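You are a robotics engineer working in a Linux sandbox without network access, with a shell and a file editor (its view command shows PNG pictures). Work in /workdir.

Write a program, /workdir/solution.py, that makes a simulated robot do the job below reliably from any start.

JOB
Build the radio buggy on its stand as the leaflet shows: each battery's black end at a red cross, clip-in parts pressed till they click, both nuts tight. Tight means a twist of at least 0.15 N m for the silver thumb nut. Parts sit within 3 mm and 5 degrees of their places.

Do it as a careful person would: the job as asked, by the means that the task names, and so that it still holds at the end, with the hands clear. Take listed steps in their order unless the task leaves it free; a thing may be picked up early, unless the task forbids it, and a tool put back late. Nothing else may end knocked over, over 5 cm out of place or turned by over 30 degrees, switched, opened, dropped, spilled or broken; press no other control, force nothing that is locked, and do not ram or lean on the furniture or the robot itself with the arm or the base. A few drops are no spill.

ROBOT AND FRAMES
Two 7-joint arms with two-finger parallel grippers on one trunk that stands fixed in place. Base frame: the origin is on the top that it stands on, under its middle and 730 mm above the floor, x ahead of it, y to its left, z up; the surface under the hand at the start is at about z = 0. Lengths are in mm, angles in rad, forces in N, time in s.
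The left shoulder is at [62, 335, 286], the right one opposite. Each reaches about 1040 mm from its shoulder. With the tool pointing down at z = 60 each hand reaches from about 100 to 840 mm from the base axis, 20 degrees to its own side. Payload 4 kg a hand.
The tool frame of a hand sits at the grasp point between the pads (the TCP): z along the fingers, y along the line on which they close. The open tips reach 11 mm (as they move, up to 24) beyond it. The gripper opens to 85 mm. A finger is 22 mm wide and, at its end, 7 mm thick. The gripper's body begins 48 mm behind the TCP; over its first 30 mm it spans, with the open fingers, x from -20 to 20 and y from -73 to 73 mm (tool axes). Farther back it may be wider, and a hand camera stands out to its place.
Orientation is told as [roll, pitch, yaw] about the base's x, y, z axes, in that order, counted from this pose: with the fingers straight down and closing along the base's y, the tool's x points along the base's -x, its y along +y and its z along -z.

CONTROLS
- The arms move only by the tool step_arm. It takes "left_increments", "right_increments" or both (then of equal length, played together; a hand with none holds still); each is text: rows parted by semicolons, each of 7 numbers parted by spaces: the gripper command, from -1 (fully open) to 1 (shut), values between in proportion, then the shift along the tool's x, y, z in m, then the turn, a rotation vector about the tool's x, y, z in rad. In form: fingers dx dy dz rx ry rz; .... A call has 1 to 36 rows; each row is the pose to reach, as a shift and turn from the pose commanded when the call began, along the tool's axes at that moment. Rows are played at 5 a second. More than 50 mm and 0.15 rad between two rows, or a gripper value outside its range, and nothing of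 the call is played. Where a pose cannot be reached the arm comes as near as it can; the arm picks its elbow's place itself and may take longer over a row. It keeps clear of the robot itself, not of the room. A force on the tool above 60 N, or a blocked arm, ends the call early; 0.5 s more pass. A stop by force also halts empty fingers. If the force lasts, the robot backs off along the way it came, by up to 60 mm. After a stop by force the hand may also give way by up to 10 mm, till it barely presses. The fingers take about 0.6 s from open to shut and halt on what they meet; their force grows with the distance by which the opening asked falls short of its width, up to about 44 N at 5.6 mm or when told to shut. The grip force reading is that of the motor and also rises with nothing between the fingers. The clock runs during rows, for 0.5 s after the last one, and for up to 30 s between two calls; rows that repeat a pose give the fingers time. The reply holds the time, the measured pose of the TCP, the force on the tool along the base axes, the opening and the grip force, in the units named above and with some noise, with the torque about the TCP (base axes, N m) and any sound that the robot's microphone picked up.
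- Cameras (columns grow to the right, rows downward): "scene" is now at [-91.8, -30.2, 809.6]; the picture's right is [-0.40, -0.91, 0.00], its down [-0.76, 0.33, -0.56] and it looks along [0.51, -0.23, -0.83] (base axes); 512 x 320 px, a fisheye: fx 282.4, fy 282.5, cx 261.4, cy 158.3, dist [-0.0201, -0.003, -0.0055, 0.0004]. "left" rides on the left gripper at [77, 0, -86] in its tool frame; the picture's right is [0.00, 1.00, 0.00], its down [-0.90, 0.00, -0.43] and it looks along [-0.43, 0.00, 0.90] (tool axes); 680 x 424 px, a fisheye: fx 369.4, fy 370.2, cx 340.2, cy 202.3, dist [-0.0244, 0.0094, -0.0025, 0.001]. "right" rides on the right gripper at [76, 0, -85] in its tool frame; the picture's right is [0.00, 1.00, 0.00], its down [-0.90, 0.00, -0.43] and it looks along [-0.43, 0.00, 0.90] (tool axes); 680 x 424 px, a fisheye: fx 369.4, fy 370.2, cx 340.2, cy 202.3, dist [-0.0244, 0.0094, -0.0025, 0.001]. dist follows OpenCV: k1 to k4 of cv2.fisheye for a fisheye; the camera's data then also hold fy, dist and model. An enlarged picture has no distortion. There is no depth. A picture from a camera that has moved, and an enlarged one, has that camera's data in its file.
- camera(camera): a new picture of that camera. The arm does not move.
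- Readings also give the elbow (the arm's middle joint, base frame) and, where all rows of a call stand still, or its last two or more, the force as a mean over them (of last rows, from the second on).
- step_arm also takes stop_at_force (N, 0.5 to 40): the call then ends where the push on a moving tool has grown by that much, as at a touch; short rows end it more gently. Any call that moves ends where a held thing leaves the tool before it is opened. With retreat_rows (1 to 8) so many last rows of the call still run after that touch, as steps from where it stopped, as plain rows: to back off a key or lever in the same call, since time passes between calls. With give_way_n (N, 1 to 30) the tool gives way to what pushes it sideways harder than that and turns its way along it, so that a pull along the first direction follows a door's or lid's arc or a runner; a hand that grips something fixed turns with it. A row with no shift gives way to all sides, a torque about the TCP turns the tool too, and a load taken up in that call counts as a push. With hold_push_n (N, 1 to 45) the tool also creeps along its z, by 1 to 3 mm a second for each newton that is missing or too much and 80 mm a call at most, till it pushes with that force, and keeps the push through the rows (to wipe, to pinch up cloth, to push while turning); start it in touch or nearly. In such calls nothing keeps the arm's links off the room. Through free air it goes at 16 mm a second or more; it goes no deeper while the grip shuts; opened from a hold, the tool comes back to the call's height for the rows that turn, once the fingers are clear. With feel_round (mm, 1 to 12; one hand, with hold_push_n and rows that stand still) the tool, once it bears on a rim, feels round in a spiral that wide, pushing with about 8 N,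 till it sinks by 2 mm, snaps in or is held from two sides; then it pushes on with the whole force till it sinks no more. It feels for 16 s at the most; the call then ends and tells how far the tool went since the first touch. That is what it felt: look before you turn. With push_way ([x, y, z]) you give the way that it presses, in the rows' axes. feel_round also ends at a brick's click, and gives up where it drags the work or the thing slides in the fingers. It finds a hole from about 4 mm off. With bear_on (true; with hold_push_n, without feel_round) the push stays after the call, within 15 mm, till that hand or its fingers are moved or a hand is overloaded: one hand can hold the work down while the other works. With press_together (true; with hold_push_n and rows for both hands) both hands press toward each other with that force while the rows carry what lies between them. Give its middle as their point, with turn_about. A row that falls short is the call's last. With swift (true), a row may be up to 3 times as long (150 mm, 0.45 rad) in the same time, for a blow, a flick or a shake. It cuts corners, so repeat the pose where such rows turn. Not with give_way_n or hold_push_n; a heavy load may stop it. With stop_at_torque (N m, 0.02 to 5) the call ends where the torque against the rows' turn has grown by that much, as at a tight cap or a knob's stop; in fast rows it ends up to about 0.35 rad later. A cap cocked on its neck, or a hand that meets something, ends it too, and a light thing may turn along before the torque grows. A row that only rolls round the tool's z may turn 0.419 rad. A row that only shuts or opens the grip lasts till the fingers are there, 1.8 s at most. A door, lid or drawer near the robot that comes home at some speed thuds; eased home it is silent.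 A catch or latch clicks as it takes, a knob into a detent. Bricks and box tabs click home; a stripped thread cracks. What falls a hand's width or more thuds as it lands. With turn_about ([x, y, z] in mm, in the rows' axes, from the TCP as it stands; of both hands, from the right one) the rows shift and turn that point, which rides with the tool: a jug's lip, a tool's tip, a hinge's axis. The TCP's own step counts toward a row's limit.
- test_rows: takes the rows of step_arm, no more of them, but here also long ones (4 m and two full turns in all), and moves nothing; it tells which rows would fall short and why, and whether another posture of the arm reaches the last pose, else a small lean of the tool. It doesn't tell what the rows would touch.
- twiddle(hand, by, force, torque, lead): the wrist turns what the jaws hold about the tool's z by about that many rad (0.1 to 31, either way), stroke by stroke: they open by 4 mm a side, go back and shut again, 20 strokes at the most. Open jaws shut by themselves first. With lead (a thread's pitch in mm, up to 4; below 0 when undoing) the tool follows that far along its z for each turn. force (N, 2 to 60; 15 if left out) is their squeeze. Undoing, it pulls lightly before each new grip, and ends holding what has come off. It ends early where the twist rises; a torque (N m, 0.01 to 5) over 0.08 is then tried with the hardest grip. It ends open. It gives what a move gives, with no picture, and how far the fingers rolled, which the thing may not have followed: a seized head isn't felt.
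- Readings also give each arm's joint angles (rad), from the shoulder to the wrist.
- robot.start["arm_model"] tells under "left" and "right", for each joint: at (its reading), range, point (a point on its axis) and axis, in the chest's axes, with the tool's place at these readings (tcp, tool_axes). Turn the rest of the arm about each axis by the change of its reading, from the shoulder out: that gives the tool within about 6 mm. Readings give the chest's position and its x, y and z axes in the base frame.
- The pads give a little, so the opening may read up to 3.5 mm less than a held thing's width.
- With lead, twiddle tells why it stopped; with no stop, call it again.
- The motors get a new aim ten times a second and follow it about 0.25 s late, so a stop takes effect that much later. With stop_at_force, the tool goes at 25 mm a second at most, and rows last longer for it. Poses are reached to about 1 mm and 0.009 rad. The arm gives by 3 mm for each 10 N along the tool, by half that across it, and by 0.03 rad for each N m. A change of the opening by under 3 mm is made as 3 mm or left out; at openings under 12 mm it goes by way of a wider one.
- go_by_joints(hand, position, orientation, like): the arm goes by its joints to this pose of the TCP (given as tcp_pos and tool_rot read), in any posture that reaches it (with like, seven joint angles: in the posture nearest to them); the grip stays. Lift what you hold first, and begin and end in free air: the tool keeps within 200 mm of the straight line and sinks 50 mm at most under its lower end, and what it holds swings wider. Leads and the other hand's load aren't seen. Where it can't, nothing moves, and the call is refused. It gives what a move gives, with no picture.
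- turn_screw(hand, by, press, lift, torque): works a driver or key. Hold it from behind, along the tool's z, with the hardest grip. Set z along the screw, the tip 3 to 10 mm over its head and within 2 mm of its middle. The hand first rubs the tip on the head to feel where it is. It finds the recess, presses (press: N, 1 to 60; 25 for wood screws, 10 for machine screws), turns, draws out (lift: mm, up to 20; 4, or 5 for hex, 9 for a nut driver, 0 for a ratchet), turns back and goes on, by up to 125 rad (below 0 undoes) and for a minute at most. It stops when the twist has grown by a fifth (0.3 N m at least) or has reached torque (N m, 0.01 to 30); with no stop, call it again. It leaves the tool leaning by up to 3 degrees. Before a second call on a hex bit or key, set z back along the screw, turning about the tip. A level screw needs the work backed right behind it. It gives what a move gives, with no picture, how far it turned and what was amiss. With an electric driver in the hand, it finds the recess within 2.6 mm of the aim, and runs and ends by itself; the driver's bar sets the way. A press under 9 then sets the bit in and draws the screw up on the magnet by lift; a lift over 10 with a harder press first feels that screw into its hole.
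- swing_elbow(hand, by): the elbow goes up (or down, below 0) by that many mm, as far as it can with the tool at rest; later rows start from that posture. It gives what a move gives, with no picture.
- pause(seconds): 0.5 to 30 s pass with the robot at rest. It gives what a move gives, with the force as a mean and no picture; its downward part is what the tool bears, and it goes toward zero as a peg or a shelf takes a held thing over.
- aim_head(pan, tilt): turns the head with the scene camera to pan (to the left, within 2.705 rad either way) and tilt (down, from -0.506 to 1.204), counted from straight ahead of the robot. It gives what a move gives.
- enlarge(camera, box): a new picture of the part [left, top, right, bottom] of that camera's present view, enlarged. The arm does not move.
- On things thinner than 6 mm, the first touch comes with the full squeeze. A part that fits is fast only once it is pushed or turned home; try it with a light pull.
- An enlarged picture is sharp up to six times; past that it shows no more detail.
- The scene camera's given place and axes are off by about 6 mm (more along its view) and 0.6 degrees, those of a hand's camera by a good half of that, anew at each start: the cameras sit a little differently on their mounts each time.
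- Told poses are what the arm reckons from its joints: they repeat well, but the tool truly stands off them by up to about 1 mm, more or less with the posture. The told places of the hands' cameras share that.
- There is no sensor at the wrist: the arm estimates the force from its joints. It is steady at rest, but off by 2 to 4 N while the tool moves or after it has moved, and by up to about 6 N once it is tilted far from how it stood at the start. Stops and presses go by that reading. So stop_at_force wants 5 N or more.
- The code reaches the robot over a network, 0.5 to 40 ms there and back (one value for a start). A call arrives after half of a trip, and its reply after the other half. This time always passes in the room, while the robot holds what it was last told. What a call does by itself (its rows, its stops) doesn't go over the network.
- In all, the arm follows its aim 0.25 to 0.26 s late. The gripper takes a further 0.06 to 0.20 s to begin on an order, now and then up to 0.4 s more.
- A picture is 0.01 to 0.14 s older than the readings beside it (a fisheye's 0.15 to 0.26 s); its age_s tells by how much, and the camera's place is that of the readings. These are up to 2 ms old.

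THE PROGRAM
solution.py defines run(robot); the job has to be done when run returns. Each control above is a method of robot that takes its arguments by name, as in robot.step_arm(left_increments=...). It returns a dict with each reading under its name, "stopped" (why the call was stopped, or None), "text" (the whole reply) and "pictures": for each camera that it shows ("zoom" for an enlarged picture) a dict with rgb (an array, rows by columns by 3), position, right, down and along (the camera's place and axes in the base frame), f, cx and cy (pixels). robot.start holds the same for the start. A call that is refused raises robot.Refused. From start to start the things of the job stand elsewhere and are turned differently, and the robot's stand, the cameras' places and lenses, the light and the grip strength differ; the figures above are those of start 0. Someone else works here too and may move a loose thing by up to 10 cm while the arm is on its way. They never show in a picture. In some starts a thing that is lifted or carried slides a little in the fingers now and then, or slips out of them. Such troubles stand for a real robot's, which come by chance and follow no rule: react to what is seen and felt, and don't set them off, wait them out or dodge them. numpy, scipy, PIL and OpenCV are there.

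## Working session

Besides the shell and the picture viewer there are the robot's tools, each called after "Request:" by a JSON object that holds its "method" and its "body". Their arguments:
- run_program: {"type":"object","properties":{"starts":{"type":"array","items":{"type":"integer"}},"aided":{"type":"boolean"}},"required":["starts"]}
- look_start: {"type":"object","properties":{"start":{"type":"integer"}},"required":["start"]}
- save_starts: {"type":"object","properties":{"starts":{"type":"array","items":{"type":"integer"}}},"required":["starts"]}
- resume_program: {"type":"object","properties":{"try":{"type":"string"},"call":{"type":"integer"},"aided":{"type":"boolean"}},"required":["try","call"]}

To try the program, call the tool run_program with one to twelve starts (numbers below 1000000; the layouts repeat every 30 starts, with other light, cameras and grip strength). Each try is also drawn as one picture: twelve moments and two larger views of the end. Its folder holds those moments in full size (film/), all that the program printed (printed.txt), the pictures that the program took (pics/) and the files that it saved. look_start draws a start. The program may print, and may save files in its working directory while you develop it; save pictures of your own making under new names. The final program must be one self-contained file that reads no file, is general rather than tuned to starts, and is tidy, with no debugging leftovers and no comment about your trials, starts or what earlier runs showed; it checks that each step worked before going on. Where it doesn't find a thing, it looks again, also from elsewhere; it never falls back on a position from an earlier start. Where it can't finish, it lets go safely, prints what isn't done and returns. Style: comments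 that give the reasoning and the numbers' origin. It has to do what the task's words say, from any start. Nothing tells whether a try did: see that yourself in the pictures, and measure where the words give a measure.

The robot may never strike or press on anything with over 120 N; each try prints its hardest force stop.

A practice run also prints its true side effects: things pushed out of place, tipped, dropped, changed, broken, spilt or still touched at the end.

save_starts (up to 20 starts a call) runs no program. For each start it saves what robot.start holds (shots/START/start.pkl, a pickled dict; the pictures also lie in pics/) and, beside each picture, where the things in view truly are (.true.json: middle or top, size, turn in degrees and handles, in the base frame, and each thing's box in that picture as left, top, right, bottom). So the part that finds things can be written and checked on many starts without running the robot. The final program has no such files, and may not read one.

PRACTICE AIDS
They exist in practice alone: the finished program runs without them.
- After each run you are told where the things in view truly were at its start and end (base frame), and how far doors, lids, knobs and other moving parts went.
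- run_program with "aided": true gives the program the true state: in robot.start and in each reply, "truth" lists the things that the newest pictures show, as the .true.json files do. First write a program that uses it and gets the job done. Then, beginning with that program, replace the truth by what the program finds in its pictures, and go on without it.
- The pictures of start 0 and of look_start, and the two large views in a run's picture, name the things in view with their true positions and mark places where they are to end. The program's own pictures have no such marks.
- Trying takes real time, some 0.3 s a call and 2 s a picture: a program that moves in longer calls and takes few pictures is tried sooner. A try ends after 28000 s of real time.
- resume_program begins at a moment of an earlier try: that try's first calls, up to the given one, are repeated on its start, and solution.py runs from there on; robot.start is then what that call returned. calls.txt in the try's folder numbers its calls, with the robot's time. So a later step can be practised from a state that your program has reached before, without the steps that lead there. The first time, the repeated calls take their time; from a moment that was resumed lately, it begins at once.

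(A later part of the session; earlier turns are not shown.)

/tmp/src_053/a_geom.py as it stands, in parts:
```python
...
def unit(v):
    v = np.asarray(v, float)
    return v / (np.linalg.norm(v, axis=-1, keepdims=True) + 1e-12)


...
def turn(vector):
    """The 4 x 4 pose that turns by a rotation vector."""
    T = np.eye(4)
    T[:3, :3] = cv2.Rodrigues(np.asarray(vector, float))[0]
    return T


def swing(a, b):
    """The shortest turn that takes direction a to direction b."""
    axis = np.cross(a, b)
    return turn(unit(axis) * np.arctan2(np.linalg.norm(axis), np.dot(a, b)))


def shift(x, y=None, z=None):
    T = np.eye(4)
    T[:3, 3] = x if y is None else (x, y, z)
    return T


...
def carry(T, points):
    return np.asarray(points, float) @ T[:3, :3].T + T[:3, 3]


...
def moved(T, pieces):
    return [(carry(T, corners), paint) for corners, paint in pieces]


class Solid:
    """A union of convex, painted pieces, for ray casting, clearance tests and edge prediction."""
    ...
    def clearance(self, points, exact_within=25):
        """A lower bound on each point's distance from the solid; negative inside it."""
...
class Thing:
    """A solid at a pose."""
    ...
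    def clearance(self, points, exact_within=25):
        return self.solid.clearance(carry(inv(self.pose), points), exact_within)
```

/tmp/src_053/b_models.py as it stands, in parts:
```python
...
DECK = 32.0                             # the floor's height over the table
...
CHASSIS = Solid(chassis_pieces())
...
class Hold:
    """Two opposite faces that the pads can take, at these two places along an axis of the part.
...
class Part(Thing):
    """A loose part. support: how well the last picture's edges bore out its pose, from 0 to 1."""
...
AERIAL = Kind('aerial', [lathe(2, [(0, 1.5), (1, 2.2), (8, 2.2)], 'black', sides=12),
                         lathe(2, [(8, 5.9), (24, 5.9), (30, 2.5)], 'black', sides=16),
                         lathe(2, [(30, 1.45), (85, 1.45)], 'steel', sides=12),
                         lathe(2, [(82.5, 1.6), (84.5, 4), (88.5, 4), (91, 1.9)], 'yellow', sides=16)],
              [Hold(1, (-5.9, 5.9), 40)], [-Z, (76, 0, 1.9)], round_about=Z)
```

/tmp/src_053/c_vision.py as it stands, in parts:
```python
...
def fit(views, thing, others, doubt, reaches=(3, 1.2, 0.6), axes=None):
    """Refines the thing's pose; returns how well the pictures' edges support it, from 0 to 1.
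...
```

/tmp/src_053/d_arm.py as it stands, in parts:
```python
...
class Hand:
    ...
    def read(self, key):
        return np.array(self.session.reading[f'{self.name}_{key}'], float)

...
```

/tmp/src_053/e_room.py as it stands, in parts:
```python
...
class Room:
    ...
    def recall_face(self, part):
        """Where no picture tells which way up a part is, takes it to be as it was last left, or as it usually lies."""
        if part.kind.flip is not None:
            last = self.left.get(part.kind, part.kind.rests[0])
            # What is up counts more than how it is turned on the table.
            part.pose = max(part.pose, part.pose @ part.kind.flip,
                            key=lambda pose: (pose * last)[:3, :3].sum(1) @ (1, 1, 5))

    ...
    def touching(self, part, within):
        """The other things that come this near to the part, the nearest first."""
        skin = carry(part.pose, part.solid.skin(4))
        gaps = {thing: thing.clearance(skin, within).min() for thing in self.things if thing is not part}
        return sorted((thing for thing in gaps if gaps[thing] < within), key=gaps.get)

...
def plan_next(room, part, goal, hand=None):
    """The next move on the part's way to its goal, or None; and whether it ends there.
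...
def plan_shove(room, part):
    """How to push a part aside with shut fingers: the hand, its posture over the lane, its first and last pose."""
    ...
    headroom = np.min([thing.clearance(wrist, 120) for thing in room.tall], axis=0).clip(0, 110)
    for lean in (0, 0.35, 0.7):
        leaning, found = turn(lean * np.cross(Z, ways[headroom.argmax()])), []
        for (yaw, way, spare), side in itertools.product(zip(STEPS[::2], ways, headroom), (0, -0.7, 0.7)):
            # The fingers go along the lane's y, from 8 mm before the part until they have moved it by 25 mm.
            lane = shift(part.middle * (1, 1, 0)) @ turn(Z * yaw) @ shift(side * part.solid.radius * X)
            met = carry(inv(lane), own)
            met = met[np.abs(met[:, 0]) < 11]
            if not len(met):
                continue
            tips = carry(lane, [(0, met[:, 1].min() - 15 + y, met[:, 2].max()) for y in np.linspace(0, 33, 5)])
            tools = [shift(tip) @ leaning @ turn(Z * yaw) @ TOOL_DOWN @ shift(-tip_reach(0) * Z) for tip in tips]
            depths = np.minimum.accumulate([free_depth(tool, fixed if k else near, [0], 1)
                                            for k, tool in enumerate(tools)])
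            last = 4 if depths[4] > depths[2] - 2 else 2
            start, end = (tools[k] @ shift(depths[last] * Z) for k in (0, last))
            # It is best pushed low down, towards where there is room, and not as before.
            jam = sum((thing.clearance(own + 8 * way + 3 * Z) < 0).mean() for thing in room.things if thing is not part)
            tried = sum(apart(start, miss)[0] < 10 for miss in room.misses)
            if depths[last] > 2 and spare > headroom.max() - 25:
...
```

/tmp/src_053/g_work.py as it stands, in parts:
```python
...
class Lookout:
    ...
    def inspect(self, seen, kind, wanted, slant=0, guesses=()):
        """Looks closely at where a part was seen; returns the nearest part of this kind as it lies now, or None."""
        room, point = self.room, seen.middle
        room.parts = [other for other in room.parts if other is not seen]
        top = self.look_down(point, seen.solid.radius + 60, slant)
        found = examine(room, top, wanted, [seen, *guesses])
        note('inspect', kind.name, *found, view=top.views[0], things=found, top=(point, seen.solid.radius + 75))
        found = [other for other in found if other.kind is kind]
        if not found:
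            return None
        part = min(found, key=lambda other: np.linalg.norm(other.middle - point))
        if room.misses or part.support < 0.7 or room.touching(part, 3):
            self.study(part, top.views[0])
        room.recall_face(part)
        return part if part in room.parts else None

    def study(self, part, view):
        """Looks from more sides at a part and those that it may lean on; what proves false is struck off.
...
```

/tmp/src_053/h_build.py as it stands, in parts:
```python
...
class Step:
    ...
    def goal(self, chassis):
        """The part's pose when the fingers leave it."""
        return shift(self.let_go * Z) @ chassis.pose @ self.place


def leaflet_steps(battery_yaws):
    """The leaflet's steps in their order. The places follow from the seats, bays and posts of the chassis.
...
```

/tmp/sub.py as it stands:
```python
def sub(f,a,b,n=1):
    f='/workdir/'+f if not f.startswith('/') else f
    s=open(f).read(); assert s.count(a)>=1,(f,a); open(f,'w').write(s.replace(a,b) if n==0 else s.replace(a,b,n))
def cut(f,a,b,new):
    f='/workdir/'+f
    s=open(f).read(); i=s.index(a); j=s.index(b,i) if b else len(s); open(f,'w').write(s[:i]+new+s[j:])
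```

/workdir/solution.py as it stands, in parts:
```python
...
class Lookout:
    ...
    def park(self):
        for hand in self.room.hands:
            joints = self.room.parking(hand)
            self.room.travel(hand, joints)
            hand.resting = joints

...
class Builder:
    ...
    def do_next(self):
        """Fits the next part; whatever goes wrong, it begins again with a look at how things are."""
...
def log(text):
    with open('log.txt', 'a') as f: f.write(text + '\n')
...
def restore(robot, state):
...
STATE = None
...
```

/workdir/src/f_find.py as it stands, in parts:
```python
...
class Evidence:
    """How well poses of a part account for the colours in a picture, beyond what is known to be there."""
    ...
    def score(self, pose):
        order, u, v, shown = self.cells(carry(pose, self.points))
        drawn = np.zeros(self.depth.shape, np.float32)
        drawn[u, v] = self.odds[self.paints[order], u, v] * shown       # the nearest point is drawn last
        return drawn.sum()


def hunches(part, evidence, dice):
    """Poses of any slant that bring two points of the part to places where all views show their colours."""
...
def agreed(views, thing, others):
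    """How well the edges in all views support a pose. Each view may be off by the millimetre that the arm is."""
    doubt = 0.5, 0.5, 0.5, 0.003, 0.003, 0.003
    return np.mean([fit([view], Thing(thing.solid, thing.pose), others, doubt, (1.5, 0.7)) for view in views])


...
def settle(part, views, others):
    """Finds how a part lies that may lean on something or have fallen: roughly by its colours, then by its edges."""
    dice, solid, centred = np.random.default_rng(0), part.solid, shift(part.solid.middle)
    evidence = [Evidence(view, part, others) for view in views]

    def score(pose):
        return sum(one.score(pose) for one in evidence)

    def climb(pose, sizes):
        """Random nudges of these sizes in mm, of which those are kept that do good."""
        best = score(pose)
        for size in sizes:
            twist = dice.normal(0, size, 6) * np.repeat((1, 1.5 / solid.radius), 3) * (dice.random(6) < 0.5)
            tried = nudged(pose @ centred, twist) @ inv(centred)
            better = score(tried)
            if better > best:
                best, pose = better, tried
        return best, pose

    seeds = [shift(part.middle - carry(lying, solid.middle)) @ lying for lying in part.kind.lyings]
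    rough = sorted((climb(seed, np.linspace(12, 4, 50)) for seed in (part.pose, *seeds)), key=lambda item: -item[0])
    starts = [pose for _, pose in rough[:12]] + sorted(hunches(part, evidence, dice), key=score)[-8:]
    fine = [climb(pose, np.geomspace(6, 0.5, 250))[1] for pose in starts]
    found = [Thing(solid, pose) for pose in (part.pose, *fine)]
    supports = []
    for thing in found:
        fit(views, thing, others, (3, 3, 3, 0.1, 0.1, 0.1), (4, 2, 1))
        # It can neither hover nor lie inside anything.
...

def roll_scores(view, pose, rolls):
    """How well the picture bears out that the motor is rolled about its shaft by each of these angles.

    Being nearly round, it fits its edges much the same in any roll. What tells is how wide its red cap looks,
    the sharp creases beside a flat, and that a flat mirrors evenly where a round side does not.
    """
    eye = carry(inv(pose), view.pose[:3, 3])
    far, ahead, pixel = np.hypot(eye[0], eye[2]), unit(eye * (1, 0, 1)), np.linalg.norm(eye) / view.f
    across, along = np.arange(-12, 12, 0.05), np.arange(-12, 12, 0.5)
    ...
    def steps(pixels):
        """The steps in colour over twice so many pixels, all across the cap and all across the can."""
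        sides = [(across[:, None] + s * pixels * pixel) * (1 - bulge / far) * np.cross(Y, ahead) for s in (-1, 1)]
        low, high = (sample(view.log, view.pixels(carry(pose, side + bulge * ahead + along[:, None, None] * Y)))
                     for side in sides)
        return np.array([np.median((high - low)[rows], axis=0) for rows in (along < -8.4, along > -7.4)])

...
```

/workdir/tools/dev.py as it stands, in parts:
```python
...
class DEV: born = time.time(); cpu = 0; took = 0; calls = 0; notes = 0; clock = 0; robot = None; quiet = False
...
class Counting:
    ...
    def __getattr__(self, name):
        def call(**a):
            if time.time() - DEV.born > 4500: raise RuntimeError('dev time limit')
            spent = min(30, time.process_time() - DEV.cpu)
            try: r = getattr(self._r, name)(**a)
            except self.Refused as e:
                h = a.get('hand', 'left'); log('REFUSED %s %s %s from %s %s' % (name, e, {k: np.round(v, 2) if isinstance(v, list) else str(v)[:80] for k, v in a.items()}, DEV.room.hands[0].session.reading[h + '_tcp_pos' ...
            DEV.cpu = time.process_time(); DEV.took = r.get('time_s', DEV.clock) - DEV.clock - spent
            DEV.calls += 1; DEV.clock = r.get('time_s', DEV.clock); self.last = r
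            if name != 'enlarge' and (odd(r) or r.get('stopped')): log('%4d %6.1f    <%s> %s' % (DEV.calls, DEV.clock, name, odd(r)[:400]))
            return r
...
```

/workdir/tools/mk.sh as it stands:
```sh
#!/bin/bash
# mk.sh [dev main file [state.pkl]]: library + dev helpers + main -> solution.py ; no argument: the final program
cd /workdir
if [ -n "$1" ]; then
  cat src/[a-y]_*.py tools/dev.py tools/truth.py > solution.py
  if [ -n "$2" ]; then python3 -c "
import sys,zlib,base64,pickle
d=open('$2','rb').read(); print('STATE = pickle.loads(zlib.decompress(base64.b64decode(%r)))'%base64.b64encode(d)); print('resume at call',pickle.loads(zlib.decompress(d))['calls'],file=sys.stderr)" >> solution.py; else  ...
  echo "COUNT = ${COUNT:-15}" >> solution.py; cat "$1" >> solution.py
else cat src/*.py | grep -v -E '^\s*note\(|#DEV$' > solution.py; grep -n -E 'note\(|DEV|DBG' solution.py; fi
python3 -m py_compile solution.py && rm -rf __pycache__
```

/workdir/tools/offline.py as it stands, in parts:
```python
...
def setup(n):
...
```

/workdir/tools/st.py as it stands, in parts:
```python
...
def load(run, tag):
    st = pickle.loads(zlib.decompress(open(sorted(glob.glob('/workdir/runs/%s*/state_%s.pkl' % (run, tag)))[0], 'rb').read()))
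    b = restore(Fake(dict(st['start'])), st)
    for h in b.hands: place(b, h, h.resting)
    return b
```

```bash
cd /workdir && pkill -f t_settle; cat tools/offline.py | head -40; sed -n '/^def free_depth/,/^def plan_next/p' src/e_room.py; sed -n '/^class Hold/,/^class Kind/p' src/b_models.py; grep -n "^TILTS\|^OPENINGS\|^LET_GO\|^REGRIP\|^BACK_OFF\|^LEANS" src/*.py
```

```text
import sys, json, glob, pickle, time
exec(''.join(open(f).read() for f in sorted(glob.glob('/workdir/src/[a-y]_*.py')))+open('/workdir/tools/truth.py').read())
np.set_printoptions(suppress=True, precision=2, linewidth=200)
class Fake:
    def __init__(s,n): s.start=pickle.load(open('/workdir/shots/%d/start.pkl'%n,'rb'))
def setup(n):
    S=Session(Fake(n)); H=[Hand(S,'left'),Hand(S,'right')]; room=Room(H)
    T=[]
    for f in glob.glob('/workdir/shots/%d/pics/*.true.json'%n):
        J=json.load(open(f)); T+=J if isinstance(J,list) else J['things']
    truth_room(room,T)
    for h in H: h.resting=room.parking(h)
    return room,H
def free_depth(tool, points, gaps, margin, most=20, table=True):
    """How far the hand can come forward from this pose, with these finger gaps, before it nears a point or the table.

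    most: the greatest depth that is of interest.
    """
    solids = [gripper(min(FULL_GAP, gap)) for gap in gaps]
    if table:
        lowest = min(carry(tool, solid.corners)[:, 2].min() for solid in solids)
        most = min(most, (lowest - 1.5) / max(0.01, -tool[2, 2]))
    if most < -5:
        return most
    back = inv(tool).astype(np.float32)
    within_reach = points @ back[2, :3] + back[2, 3] < most + margin + tip_reach(min(gaps))
    local = points[within_reach] @ back[:3, :3].T + back[:3, 3]
    return min(most, *(solid.advance(local, margin, -BACK_OFF - 15) for solid in solids))


class Grip:
    """A way to hold a part. pose: the tool's in the part's frame, with the tips at the near edge of the faces.

    side: the offset from the middle of the faces.
    under: how far beyond the tips lies each mm2 of the faces that the pads pass over.
    """

    def __init__(self, solid, hold, centred, side, under):
        self.solid, self.hold, self.pose, self.under = solid, hold, centred @ shift(side * X), np.sort(under)
        self.off_middle = abs(carry(inv(self.pose), solid.middle)[0])
        self.cost = self.off_middle / 30 + 3 * (not hold.firm)
        self.slant = centred.tobytes()      # the same for grips that differ only by their side
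        self.rough = self.slant, round(side / 8)

    def depth(self):
        """How far the fingers can usefully go on before the part itself is in the way; the pads are 26 mm long."""
        gaps = self.hold.width + 1.5, self.hold.width + 14
        most = min(self.under[-1] + 1.5 + self.hold.bite, self.under[0] + 26)
        return free_depth(self.pose, self.solid.skin(2), gaps, 0.4, most, table=False)

    def share(self, depth):
        """What share of the area that they should cover the pads have at this depth."""
        return np.searchsorted(self.under, depth) / self.hold.enough

    def risk(self, depth):
        return 4 * max(0, 1 - self.share(depth - self.hold.bite))


@functools.cache
def grips(kind):
    """All ways to hold a kind of part: on each pair of faces, from all round, and in steps of 2 mm along them."""
    out = []
    for hold in kind.holds:
        patch, closing = hold.patch(kind.solid), np.eye(3)[hold.axis]
        ahead = -Z if hold.axis != 2 else -X
        spins = kind.round_about is not None and abs(kind.round_about @ closing) > 0.9
        for roll, sign in itertools.product(STEPS[:1] if spins else STEPS, BOTH):
            along = turn(closing * roll)[:3, :3] @ ahead
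            pose = frame(np.cross(sign * closing, along), sign * closing, along, patch.mean(0))
            pose = pose @ shift(Z * (carry(inv(pose), patch)[:, 2].min() - 0.5 - tip_reach(hold.width)))
            across, _, beyond = (carry(inv(pose), patch) - Z * tip_reach(hold.width)).T
            out += [Grip(kind.solid, hold, pose, side, beyond[np.abs(across - side) < 10.5])
                    for side in range(2 * int(across.min() / 2) - 8, int(across.max()) + 9, 2)]
    return [grip for grip in out if grip.share(np.inf) > LEAST_SHARE and grip.off_middle < 45]


# How a hand can stand at a site: which of the part's like poses it counts from, how deep it goes and how wide it opens.
Stance = collections.namedtuple('Stance', 'cost pose depth opening joints')


class Site:
    """A pose in which a part is to be taken or left. Without a room, it stands for anywhere on the open table."""

    def __init__(self, room, part, pose):
        self.room, self.part = room, part
        self.poses = pose @ np.array(part.kind.twins)
        self.skin = room.skin_near(carry(pose, part.solid.middle), but=part) if room else np.empty((0, 3))
        self.depth, self.stance, self.postures = functools.cache(self.depth), functools.cache(self.stance), {}

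    def leans(self, grip):
        return np.arccos(np.clip(-self.poses[:, 2, :3] @ grip.pose[:3, 2], -1, 1))

    def depth(self, grip, k, opening, margin):
        gaps = grip.hold.gap, grip.hold.width + opening
        return free_depth(self.poses[k] @ grip.pose, self.skin, gaps, margin, grip.depth)

    def posture(self, hand, grip, k, tool):
        key = hand, grip.rough, k
        if key not in self.postures:
            poses = [tool @ shift(-BACK_OFF * Z), tool, shift(40 * Z) @ tool]
            self.postures[key] = self.room.posture(hand, poses, min(FULL_GAP, round(grip.hold.width) + 14))
        return self.postures[key]

    def stance(self, hand, grip, purpose):
        """The best way for the hand to have this grip here, or None."""
        (weight, choices), leans, found = purpose, self.leans(grip), []
        for k in np.argsort(leans):
            base = weight * leans[k] ** 2
            if leans[k] > STEEPEST or grip.share(grip.depth) < LEAST_SHARE or any(base >= rank for rank, _ in found):
                break
            if grip.share(self.depth(grip, k, *choices[-1][:2])) < LEAST_SHARE:
                continue
            options = [(self.depth(grip, k, opening, margin), opening, extra) for opening, margin, extra in choices]
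            depth, opening, extra = min(options, key=lambda item: item[2] + grip.risk(item[0]))
            tool = self.poses[k] @ grip.pose @ shift(depth * Z)
            joints, awkward = self.posture(hand, grip, k, tool) if self.room else (hand.joints, 0)
            if joints is not None:
                missed = [all(np.less(apart(tool, miss), (15, 0.35))) for miss in self.room.misses] if self.room else []
                cost = base + extra + awkward + 1.5 * sum(missed)
                found.append((cost + grip.risk(depth), Stance(cost, self.poses[k], depth, opening, joints)))
        return min(found, key=lambda item: item[0], default=(0, None))[1]


class Plan:
    """Which hand takes a part how, and the pose in which it lets go of it."""

    def __init__(self, part, hand, way, taking, leaving):
        depth = min(taking.depth, leaving.depth)
        self.part, self.hand, self.way, self.hold, self.opening = part, hand, way, way.hold, taking.opening
        self.start, self.goal = taking.pose, leaving.pose
        travel = np.abs(leaving.joints - taking.joints).max()
        self.cost = way.cost + way.risk(depth) + taking.cost + leaving.cost + 0.04 * travel
        # The tool's pose in the part's frame. With area to spare, it stops short of what would be in its way.
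        self.grip = way.pose @ shift(Z * (depth - 1.5 * (way.share(depth - 1.5 - way.hold.bite) > 1.1)))


def plan_moves(start, goal, hands, ways=None, window=0):
    """Plans that take a part from site to site without a change of grip, the best first.

    ways: the grips to choose from. window: how much dearer than the best a plan may be and still be of interest.
    """
    bounds = [(way.cost + TAKING[0] * first ** 2 + LEAVING[0] * second ** 2, way)
              for way in (grips(start.part.kind) if ways is None else ways)
              for first, second in [(start.leans(way).min(), goal.leans(way).min())] if max(first, second) < STEEPEST]
    found, least = {}, np.inf
    for bound, way in sorted(bounds, key=lambda item: item[0]):
        if bound > least + window - 0.25:
            break
        for hand in hands:
            # The open table is the quicker to ask.
            ends = [(goal, LEAVING), (start, TAKING)][::1 if start.room else -1]
            if all(site.stance(hand, way, purpose) for site, purpose in ends):
                plan = Plan(start.part, hand, way, start.stance(hand, way, TAKING), goal.stance(hand, way, LEAVING))
                found[hand, way.slant] = min(plan, found.get((hand, way.slant), plan), key=lambda plan: plan.cost)
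                least = min(least, plan.cost)
    return sorted(found.values(), key=lambda plan: plan.cost)


def obstacles(room, part):
    """What a part that is put down has to keep away from: that includes where the wheels will be."""
    things = *room.things, *room.tall, Thing(BUILDING_SPACE, room.chassis.pose)
    return [thing for thing in things if thing is not part]


def free_spots(room, part):
    """Places on the open table where the part can be put down for a new grip, the handiest first."""
    middle, (near, far) = room.chassis.middle, room.table
    # Both arms reach well between 160 and 560 mm ahead.
    xs, ys = range(160, 561, 20), np.arange(max(near[1], middle[1] - 420), far[1] - 100, 20)
    spots = np.array(list(itertools.product(xs, ys, [5])))
    spare = np.min([thing.clearance(spots) for thing in obstacles(room, part)], axis=0) - part.solid.radius
    cost = np.linalg.norm(spots - middle, axis=1) / 150 + np.abs(spots[:, 1]) / 400 - np.minimum(spare, 70) / 30
    chosen = []
    for k in np.argsort(cost):
        roomy = spare[k] > 20 - part.solid.radius / 2
        if roomy and all(np.linalg.norm(spots[k, :2] - spot[:2]) > 110 for spot in chosen):
            chosen.append(spots[k] * (1, 1, 0))
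    return chosen[:5]


def has_room(room, part, pose):
    """Whether the part would lie clear of all else in this pose."""
    skin = carry(pose, part.solid.skin(8))
    return all(thing.clearance(skin).min() > 15 for thing in obstacles(room, part))


def plan_stopover(start, goal):
    """The first of two moves to the goal: onto the open table, turned more handily; or None. It bears both costs."""
    room, part, found = start.room, start.part, []
    # Where it lies has been found wanting.
    spots = [spot for spot in free_spots(room, part) if np.linalg.norm(spot - part.middle) > 60]
    for rest in part.kind.rests:
        anywhere = Site(None, part, rest)
        firsts, seconds = ([plan.way for plan in plan_moves(a, b, room.hands, window=2)[:12]]
                           for a, b in ((start, anywhere), (anywhere, goal)))
        for spot in spots if firsts else ():
            poses = [shift(spot) @ turn(Z * yaw) @ rest for yaw in STEPS]
            for stop in (Site(room, part, pose) for pose in poses if has_room(room, part, pose)):
                for there in plan_moves(start, stop, room.hands, firsts)[:1]:
                    onward = plan_moves(stop, goal, room.hands, seconds)
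                    # If two moves will not do, the open table at least leads on, the more so on another face.
                    unknown = 30 + 10 * (not seconds) + 5 * part.rests_like(rest)
                    there.cost += REGRIP + (onward[0].cost if onward else unknown)
                    found.append(there)
            if any(plan.cost < 7 for plan in found):
                return min(found, key=lambda plan: plan.cost)
    return min(found, key=lambda plan: plan.cost, default=None)


def plan_next(room, part, goal, hand=None):
class Hold:
    """Two opposite faces that the pads can take, at these two places along an axis of the part.

    enough: the area in mm2 that the pads should cover. within: limits on the part's z for that area.
    squash: how much the faces give in the grip.
    bite: how much further the tips have to go, lest a round part be squeezed out.
    firm: false for a last resort, by which the part cannot be pushed home.
    """

    def __init__(self, axis, span, enough, within=(-np.inf, np.inf), squash=0, bite=0, firm=True):
        self.axis, self.span, self.enough, self.within = axis, span, enough, within
        self.squash, self.bite, self.firm = squash, bite, firm
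        self.width = span[1] - span[0]
        self.gap = self.width - squash
        # The pads give by up to 3.5 mm; below this gap they are empty.
        self.least_gap = max(self.gap - 4, self.gap / 3)

    def patch(self, solid):
        """Points, one to the mm2, midway between the faces wherever both are there."""
        across = [np.arange(solid.low[k] + 0.5, solid.high[k]) for k in range(3) if k != self.axis]
        grid = np.array(list(itertools.product(*across)))
        both = [solid.clearance(np.insert(grid, self.axis, end, axis=1)) < 0
                for end in (self.span[0] + 0.3, self.span[1] - 0.3)]
        points = np.insert(grid[both[0] & both[1]], self.axis, np.mean(self.span), axis=1)
        return points[(points[:, 2] >= self.within[0]) & (points[:, 2] <= self.within[1])]


class Kind:
src/e_room.py:257:BACK_OFF = 55       # the hand stops this far before a part to look at it
src/e_room.py:258:LET_GO = 4          # how much the jaws open to let go; they do not make changes under 3 mm
src/e_room.py:260:REGRIP = 2          # what it costs to put a part down and take it again; an easy grip costs about 0, a hard one 3
```

```bash
cd /workdir && python3 - <<'E'
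import sys; sys.path.insert(0,'/tmp')
from sub import *
cut('src/f_find.py',"    seeds = [shift(part.middle - carry(lying, solid.middle))","def roll_scores",'''    def best_from(starts):
        """The best pose to be reached from these, and its support."""
        found = [Thing(solid, pose) for pose in (part.pose, *(climb(one, fine)[1] for one in starts))]
        supports = []
        for thing in found:
            fit(views, thing, others, (3, 3, 3, 0.1, 0.1, 0.1), (4, 2, 1))
            # It can neither hover nor lie inside anything.
            skin = carry(thing.pose, solid.skin(2))
            nearest = min(skin[:, 2].min(), *(other.clearance(skin).min() for other in others))
            supports.append(agreed(views, thing, others) - 0.05 * max(0, abs(nearest) - 1.5))
        scores = np.array([score(thing.pose) for thing in found])
        best = np.argmax(supports + 0.5 * scores / np.abs(scores).max())
        if DBG: print(*['%.2f %4.0f %s %s' % (a, b, t.middle, t.pose[2, :3]) for a, b, t in zip(supports, scores, found)], best, sep='\\n')  #DEV
        return found[best].pose, supports[best]

    seeds = [shift(part.middle - carry(lying, solid.middle)) @ lying for lying in part.kind.lyings]
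    climbed = sorted((climb(seed, rough) for seed in (part.pose, *seeds)), key=lambda item: -item[0])
    part.pose, part.support = best_from(pose for _, pose in climbed[:12])
    # From the ways that it lies on the table, nudges do not lead to a steep slant or to a place far off.
    if part.support < 0.7:
        pose, support = best_from(sorted(hunches(part, evidence, dice), key=score)[-8:])
        if support > part.support + 0.05:
            part.pose, part.support = pose, support


''')
sub('src/f_find.py',"    evidence = [Evidence(view, part, others) for view in views]\n","    evidence = [Evidence(view, part, others) for view in views]\n    rough, fine = np.linspace(12, 4, 50), np.geomspace(6, 0.5, 250)\n")
sub('src/e_room.py',"""            if not len(met):
                continue
""","""            if not len(met):
                continue
            met = met[met[:, 2] > met[:, 2].max() - 20]     # they reach no further down a part that stands up
""")
sub('src/g_work.py',"""        found = [other for other in found if other.kind is kind]
        if not found:
            return None
        part = min(found, key=lambda other: np.linalg.norm(other.middle - point))
        if room.misses or part.support < 0.7 or room.touching(part, 3):
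            self.study(part, top.views[0])
        room.recall_face(part)
        return part if part in room.parts else None
""","""        # One that leans on something may show too little of itself from above.
        leaning = seen.kind is kind and room.touching(seen, 3) and not any(map(seen.overlaps, room.parts))
        found = [other for other in found if other.kind is kind] or [seen] * bool(leaning)
        if not found:
            return None
        part = min(found, key=lambda other: np.linalg.norm(other.middle - point))
        if room.misses or part.support < 0.7 or leaning and part is seen or room.touching(part, 3):
            self.study(part, top.views[0])
        room.recall_face(part)
        return part if part in room.parts else None
""")
E
cat > /tmp/lean.py <<'E'
import sys; A=sys.argv[1:]; sys.argv=['x']
exec(open('/workdir/tools/offline.py').read())
def note(*a,**k): pass
DBG=0
for n,f in ((4,'055_start304/n0341*'),(4,'055_start304/n0358*'),(3,'055_start303/n0388*'),(27,'055_start27/n0277*'),(27,'055_start27/n0315*'),(5,'040_start5/n0989*'),(4,None)):
    if f:
        fs=[g for g in glob.glob('/workdir/runs/'+f) if pickle.load(open(g,'rb'))['text'].startswith('settle')]
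        if not fs: print('none',f); continue
        d=pickle.load(open(fs[0],'rb')); pose=d['things'][0][1]; ch=d['room'][0][1]
    else:
        ch=shift(310,-150,DECK)@turn(-Z*np.pi/2); pose=shift(345.5,-94.5,42)@swing(Z,unit(np.array([-.27,.31,.91])))@shift(-AERIAL.solid.middle)
    room,H=setup(n if n<20 else 4); steps=leaflet_steps([0]*3)
    if n>=20: 
        off=(ch-room.chassis.pose)[:3,3]; pose=shift(-off)@pose; ch=shift(-off)@ch
    room.chassis=Thing(Solid(CHASSIS.pieces+[p for s in steps[:13] for p in moved(s.place,s.kind.solid.pieces)]),ch)
    part=Part(AERIAL,pose); room.parts=[part]; room.table=(np.array([-100,-900]),np.array([735,ch[1,3]+580]))
    t=time.time(); plan,direct=plan_next(room,part,steps[13].goal(room.chassis))
    print(f,part.middle,pose[:3,2],plan and (plan.hand.name,round(plan.cost,2),direct,plan.hold.width),'%.0fs'%(time.time()-t),flush=True)
    h,j,s,e=plan_shove(room,part); print('   shove',s[:3,3],e[:3,3],'ball',carry(pose,Z*86),flush=True)
E
sed -i 's/^def note.*//' /dev/null; OMP_NUM_THREADS=1 python3 /tmp/lean.py > /tmp/o1 2>&1 & OMP_NUM_THREADS=1 python3 tools/t_settle.py a b 94 117 152 155 156 151 > /tmp/o2 2>&1; wait; cat /tmp/o1 /tmp/o2
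```

```text
055_start304/n0341* [ 269.22 -188.36   35.96] [ 0.13 -0.65  0.75] None 52s
   shove [ 269.22 -186.86   81.56] [ 269.22 -203.36   81.56] ball [ 274.32 -214.56   66.42]
055_start304/n0358* [ 269.76 -188.1    36.17] [ 0.12 -0.65  0.75] None 51s
   shove [ 269.76 -184.67   78.9 ] [ 269.76 -201.17   78.9 ] ball [ 274.81 -214.36   66.58]
055_start303/n0388* [243.87  40.18  23.08] [0.88 0.12 0.45] ('left', np.float64(2.16), True, 11.8) 19s
   shove [243.87  23.3   33.78] [243.87  56.3   33.78] ball [279.63  45.03  41.47]
055_start27/n0277* [ 346.84 -202.04   39.59] [-0.26 -0.45  0.85] ('right', np.float64(4.45), True, 11.8) 47s
   shove [ 326.41 -237.42   92.48] [ 342.91 -208.84   92.48] ball [ 336.18 -220.33   74.11]
055_start27/n0315* [346.58 -95.69  41.65] [-0.24  0.34  0.91] ('left', np.float64(5.73), True, 11.8) 92s
   shove [346.58 -62.31  94.12] [346.58 -95.31  94.12] ball [336.73 -81.9   78.43]
040_start5/n0989* [ 358.64 -115.65   38.36] [-0.55  0.05  0.83] ('left', np.float64(1.03), True, 11.8) 19s
   shove [ 358.64 -130.87   61.24] [ 358.64 -114.37   61.24] ball [ 336.23 -113.75   72.04]
None [345.5 -94.5  42. ] [-0.27  0.31  0.91] None 52s
   shove [345.5  -62.54  93.76] [345.5  -95.54  93.76] ball [334.55 -81.93  78.91]
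a aerial [345. -94.  42.] 0.82 [-0.05 -0.39  0.92] was truth (346,-95,42) 17s
b aerial [346. -94.  42.] 0.82 [0.09 0.41 0.91] was truth (346,-95,42) 17s
94 aerial [ 359. -116.   38.] 0.88 [-0.46  0.31  0.83] was aerial(308,-121,29)0.26 18s
117 aerial [ 450. -246.   56.] 0.55 [-0.   -0.01  1.  ] was aerial(449,-245,55)0.59 7s
152 body [ 306. -114.   85.] 0.84 [0.06 0.17 0.98] was body(306,-114,79)0.46 13s
155 body [288.  95.  85.] 0.51 [0.02 0.   1.  ] was body(279,92,62)0.09 19s
156 body [286.  92.  84.] 0.45 [0.05 0.06 1.  ] was body(282,85,74)0.30 17s
151 body [ 306. -106.   84.] 0.54 [-0.05 -0.16  0.99] was body(305,-110,82)0.52 19s
sed: couldn't edit /dev/null: not a regular file
```

```bash
cd /workdir; python3 - <<'E'
import sys; sys.path.insert(0,'/tmp')
from sub import *
sub('src/b_models.py',"""              [Hold(1, (-5.9, 5.9), 40)], [-Z, (76, 0, 1.9)], round_about=Z)""","""              [Hold(1, (-5.9, 5.9), 40), Hold(1, (-1.45, 1.45), 36, (33, 80), firm=False)],
              [-Z, (76, 0, 1.9)], round_about=Z)""")
E
grep -h -A12 "plan aerial" runs/04*/log.txt | grep -i "press\|snap" | cut -c1-140 | head -8; grep -h "plan aerial" runs/04*/log.txt | awk '{print $6}' | sort -n | tr '\n' ' '; echo; grep -h "grasp .* 2.2" runs/0[45]*/log.txt | head -5
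sed -i 's/^    h,j,s,e=plan_shove.*//' /tmp/lean.py; OMP_NUM_THREADS=1 timeout 400 python3 /tmp/lean.py
```

```text
 609 1881.7    <step_arm> heard: snap
 533 1683.0    <step_arm> heard: snap
 562 1810.1    <step_arm> heard: snap
 582 1713.7    <step_arm> heard: snap
 602 1764.0    <step_arm> heard: snap
 623 1858.7    <step_arm> heard: snap
 608 1895.1    <step_arm> heard: snap
 790 2360.6    <step_arm> heard: snap
0.74 0.75 0.75 0.75 0.75 0.75 0.75 0.75 0.75 0.75 0.76 0.76 0.76 0.76 0.77 0.77 0.77 0.78 0.79 1.03 3.57 
 596 1669.0  grasp False 24.00 24 [-0.18 -0.06 -0.5 ] [-0.8  2.2 -0.5]
 344  929.4  grasp False 14.00 14 [-0.23 -0.17 -0.18] [ 2.2  1.8 -1.6]
 201  609.6  grasp False 32.30 47.00 [ 0.04 -0.   -0.8 ] [ 2.2 -0.4  2.1]
 284  795.1  grasp False 13.60 14 [ 0.51 -0.28 -0.47] [2.5 2.2 0.6]
 724 2120.6  grasp False 2.30 2.20 [ 0.64 -0.34 -0.08] [-0.7  3.9  5.2]
055_start304/n0341* [ 269.22 -188.36   35.96] [ 0.13 -0.65  0.75] ('left', np.float64(7.45), True, 2.9) 170s
055_start304/n0358* [ 269.76 -188.1    36.17] [ 0.12 -0.65  0.75] ('left', np.float64(6.77), True, 2.9) 163s
055_start303/n0388* [243.87  40.18  23.08] [0.88 0.12 0.45] ('left', np.float64(2.16), True, 11.8) 19s
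```

```bash
cd /workdir; pkill -f lean.py; cat > tools/main_lost.py <<'E'

def run(robot):
    try:
        STATE['left'] = 2; STATE['calls'] = 633; STATE['parts'] = []
        b = restore(robot, STATE)
        for h in b.hands: h.asked_gap = h.gap
        b.last_seen = np.array([346., -110, 0]); b.lost = Part(AERIAL, np.eye(4))
        while b.steps:
            b.do_next()
        b.lookout.park(); print('built', b.doubts)
    except Exception:
        log(traceback.format_exc()); print(traceback.format_exc()[-150:])
E
tools/mk.sh tools/main_lost.py runs/055_start304/state_3.pkl; sed -i 's/time.time() - DEV.born > 4500/time.time() - DEV.born > 900/' solution.py; grep -n "DEV.born" solution.py
```

```text
2738:            if time.time() - DEV.born > 900: raise RuntimeError('dev time limit')resume at call 169
```

Request:
{"method": "resume_program", "body": {"try": "054_start304", "call": 633}}

```text
start 304: the program ran to its end; ended at 2036 s after 78 calls; force stops 0; side effects: none; picture: runs/056_start304/film.png
truly, at the start (base frame, mm): geared rear axle middle [281.0, 66.0, 24.0], turned -84.0 degrees; plain front axle middle [322.0, 186.0, 24.0], turned -109.0 degrees; buggy body middle [199.0, -442.0, 16.0], turned 4.0 degrees; toy motor middle [174.0, -19.0, 8.0], turned 22.0 degrees; gearbox cover middle [135.0, 120.0, 14.0], turned -31.0 degrees; axle clamp middle [403.0, -55.0, 11.0], turned 172.0 degrees; orange battery middle [464.0, 231.0, 7.0], turned 95.0 degrees; orange battery middle [556.0, 154.0, 7.0], turned 154.0 degrees; orange battery middle [423.0, 100.0, 17.0], turned -176.0 degrees; radio receiver middle [195.0, -145.0, 9.0], turned 139.0 degrees; buggy bumper middle [594.0, -553.0, 7.0], turned -87.0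 degrees; silver thumb nut middle [417.0, -144.0, 14.0], turned -114.0 degrees; silver thumb nut middle [341.0, -386.0, 14.0], turned -104.0 degrees; buggy aerial middle [450.0, -445.0, 58.0], turned -90.0 degrees; buggy wing middle [580.0, -573.0, 18.0], turned -71.0 degrees; buggy leaflet middle [607.0, -221.0, 133.0], turned -95.0 degrees
truly, at the end (base frame, mm): geared rear axle middle [310.0, -67.0, 45.0], turned 90.0 degrees; plain front axle middle [311.0, -231.0, 45.0], turned -90.0 degrees; buggy body middle [310.0, -159.0, 68.0], turned -89.0 degrees; toy motor middle [308.0, -83.0, 45.0], turned -90.0 degrees; gearbox cover middle [310.0, -73.0, 47.0], turned -90.0 degrees; axle clamp middle [310.0, -231.0, 44.0], turned -91.0 degrees; orange battery middle [310.0, -141.0, 39.0], turned -90.0 degrees; orange battery middle [328.0, -141.0, 39.0], turned -90.0 degrees; orange battery middle [293.0, -141.0, 39.0], turned -90.0 degrees; radio receiver middle [310.0, -187.0, 41.0], turned -90.0 degrees; buggy bumper middle [310.0, -264.0, 39.0], turned -91.0 degrees; silver thumb nut middle [310.0, -105.0, 81.0], turned 118.0 degrees; silver thumb nut middle [310.0, -209.0, 81.0], turned 125.0 degrees; buggy aerial middle [322.0, -74.0, 114.0], turned -32.0 degrees; buggy wing middle [310.0, -39.0, 65.0], turned 90.0 degrees
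built []
```

```bash
cd /workdir; tools/mk.sh; python3 /tmp/lint.py; wc solution.py solution_053.bak; diff solution.py solution_053.bak | head -250; ls runs | tail -8
```

```text
unused def run
unused global run
  2681  18487 144481 solution.py
  2641  18137 141869 solution_053.bak
  5322  36624 286350 total
524,525c524
<               [Hold(1, (-5.9, 5.9), 40), Hold(1, (-1.45, 1.45), 36, (33, 80), firm=False)],
<               [-Z, (76, 0, 1.9)], round_about=Z)
---
>               [Hold(1, (-5.9, 5.9), 40)], [-Z, (76, 0, 1.9)], round_about=Z)
1477d1475
<             met = met[met[:, 2] > met[:, 2].max() - 20]     # they reach no further down a part that stands up
1798,1801c1796,1798
<     def cells(self, points):
<         """Which of the points are in the picture, the furthest first; their cells; and whether nothing hides them."""
<         local = carry(inv(self.view.pose), points)
<         order = np.argsort(-local[:, 2])
---
>     def score(self, pose):
>         local = carry(inv(self.view.pose) @ pose, self.points)
>         order = np.argsort(-local[:, 2])        # the nearest point is drawn last
1804,1810c1801,1802
<         order, (u, v) = order[within], cells[within].T
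<         return order, u, v, local[order, 2] < self.depth[u, v]
< 
<     def score(self, pose):
<         order, u, v, shown = self.cells(carry(pose, self.points))
<         drawn = np.zeros(self.depth.shape, np.float32)
<         drawn[u, v] = self.odds[self.paints[order], u, v] * shown       # the nearest point is drawn last
---
>         order, (u, v), drawn = order[within], cells[within].T, np.zeros(self.depth.shape, np.float32)
>         drawn[u, v] = self.odds[self.paints[order], u, v] * (local[order, 2] < self.depth[u, v])
1814,1834d1805
< def hunches(part, evidence, dice):
<     """Poses of any slant that bring two points of the part to places where all views show their colours."""
<     points, paints = evidence[0].points, evidence[0].paints
<     # The patch by which the part was noticed may be its very end.
<     places = part.middle + dice.uniform(-2, 2, (300000, 3)) * part.solid.radius
<     places = places[places[:, 2] > 0]
<     votes = np.zeros((len(PAINTS), len(places)), np.float32)
<     for one in evidence:
<         order, u, v, shown = one.cells(places)
<         votes[:, order] += one.odds[:, u, v] * shown
<     likely = {paint: places[votes[paint] >= max(0.7 * votes[paint].max(), 0.8)] for paint in np.unique(paints)}
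<     # A small spot of another colour tells as much as all the rest, so each paint is drawn equally often.
<     chances = np.array([(len(likely[paint]) > 0) / (paints == paint).sum() for paint in paints])
<     for a, b in dice.choice(len(points), (1500, 2), p=chances / chances.sum()) if chances.any() else ():
<         here, there, line = dice.choice(likely[paints[a]]), likely[paints[b]], points[b] - points[a]
<         there = there[np.abs(np.linalg.norm(there - here, axis=1) - np.linalg.norm(line)) < 3]
<         if len(there) and np.linalg.norm(line) > 0.5 * part.solid.radius:
<             way = unit(dice.choice(there) - here)
<             yield shift(here) @ turn(way * dice.uniform(0, 2 * np.pi)) @ swing(unit(line), way) @ shift(-points[a])
< 
< 
1856d1826
<     rough, fine = np.linspace(12, 4, 50), np.geomspace(6, 0.5, 250)
1872,1885d1841
<     def best_from(starts):
<         """The best pose to be reached from these, and its support."""
<         found = [Thing(solid, pose) for pose in (part.pose, *(climb(one, fine)[1] for one in starts))]
<         supports = []
<         for thing in found:
<             fit(views, thing, others, (3, 3, 3, 0.1, 0.1, 0.1), (4, 2, 1))
<             # It can neither hover nor lie inside anything.
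<             skin = carry(thing.pose, solid.skin(2))
<             nearest = min(skin[:, 2].min(), *(other.clearance(skin).min() for other in others))
<             supports.append(agreed(views, thing, others) - 0.05 * max(0, abs(nearest) - 1.5))
<         scores = np.array([score(thing.pose) for thing in found])
<         best = np.argmax(supports + 0.5 * scores / np.abs(scores).max())
<         return found[best].pose, supports[best]
< 
1887,1893c1843,1855
<     climbed = sorted((climb(seed, rough) for seed in (part.pose, *seeds)), key=lambda item: -item[0])
<     part.pose, part.support = best_from(pose for _, pose in climbed[:12])
<     # From the ways that it lies on the table, nudges do not lead to a steep slant or to a place far off.
<     if part.support < 0.7:
<         pose, support = best_from(sorted(hunches(part, evidence, dice), key=score)[-8:])
<         if support > part.support + 0.05:
<             part.pose, part.support = pose, support
---
>     rough = sorted((climb(seed, np.linspace(12, 4, 50)) for seed in (part.pose, *seeds)), key=lambda item: -item[0])
>     fine = [climb(pose, np.geomspace(6, 0.5, 250))[1] for _, pose in rough[:12]]
>     found = [Thing(solid, pose) for pose in (part.pose, *fine)]
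>     supports = []
>     for thing in found:
>         fit(views, thing, others, (3, 3, 3, 0.1, 0.1, 0.1), (4, 2, 1))
>         # It can neither hover nor lie inside anything.
>         skin = carry(thing.pose, solid.skin(2))
>         nearest = min(skin[:, 2].min(), *(other.clearance(skin).min() for other in others))
>         supports.append(agreed(views, thing, others) - 0.05 * max(0, abs(nearest) - 1.5))
>     scores = np.array([score(thing.pose) for thing in found])
>     best = np.argmax(supports + 0.5 * scores / np.abs(scores).max())
>     part.pose, part.support = found[best].pose, supports[best]
2102,2104c2064
<         # One that leans on something may show too little of itself from above.
<         leaning = seen.kind is kind and room.touching(seen, 3) and not any(map(seen.overlaps, room.parts))
<         found = [other for other in found if other.kind is kind] or [seen] * bool(leaning)
---
>         found = [other for other in found if other.kind is kind]
2108c2068
<         if room.misses or part.support < 0.7 or leaning and part is seen or room.touching(part, 3):
---
>         if room.misses or part.support < 0.7 or room.touching(part, 3):
054_start302
054_start303
054_start304
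055_start24
055_start27
055_start303
055_start304
056_start304
```

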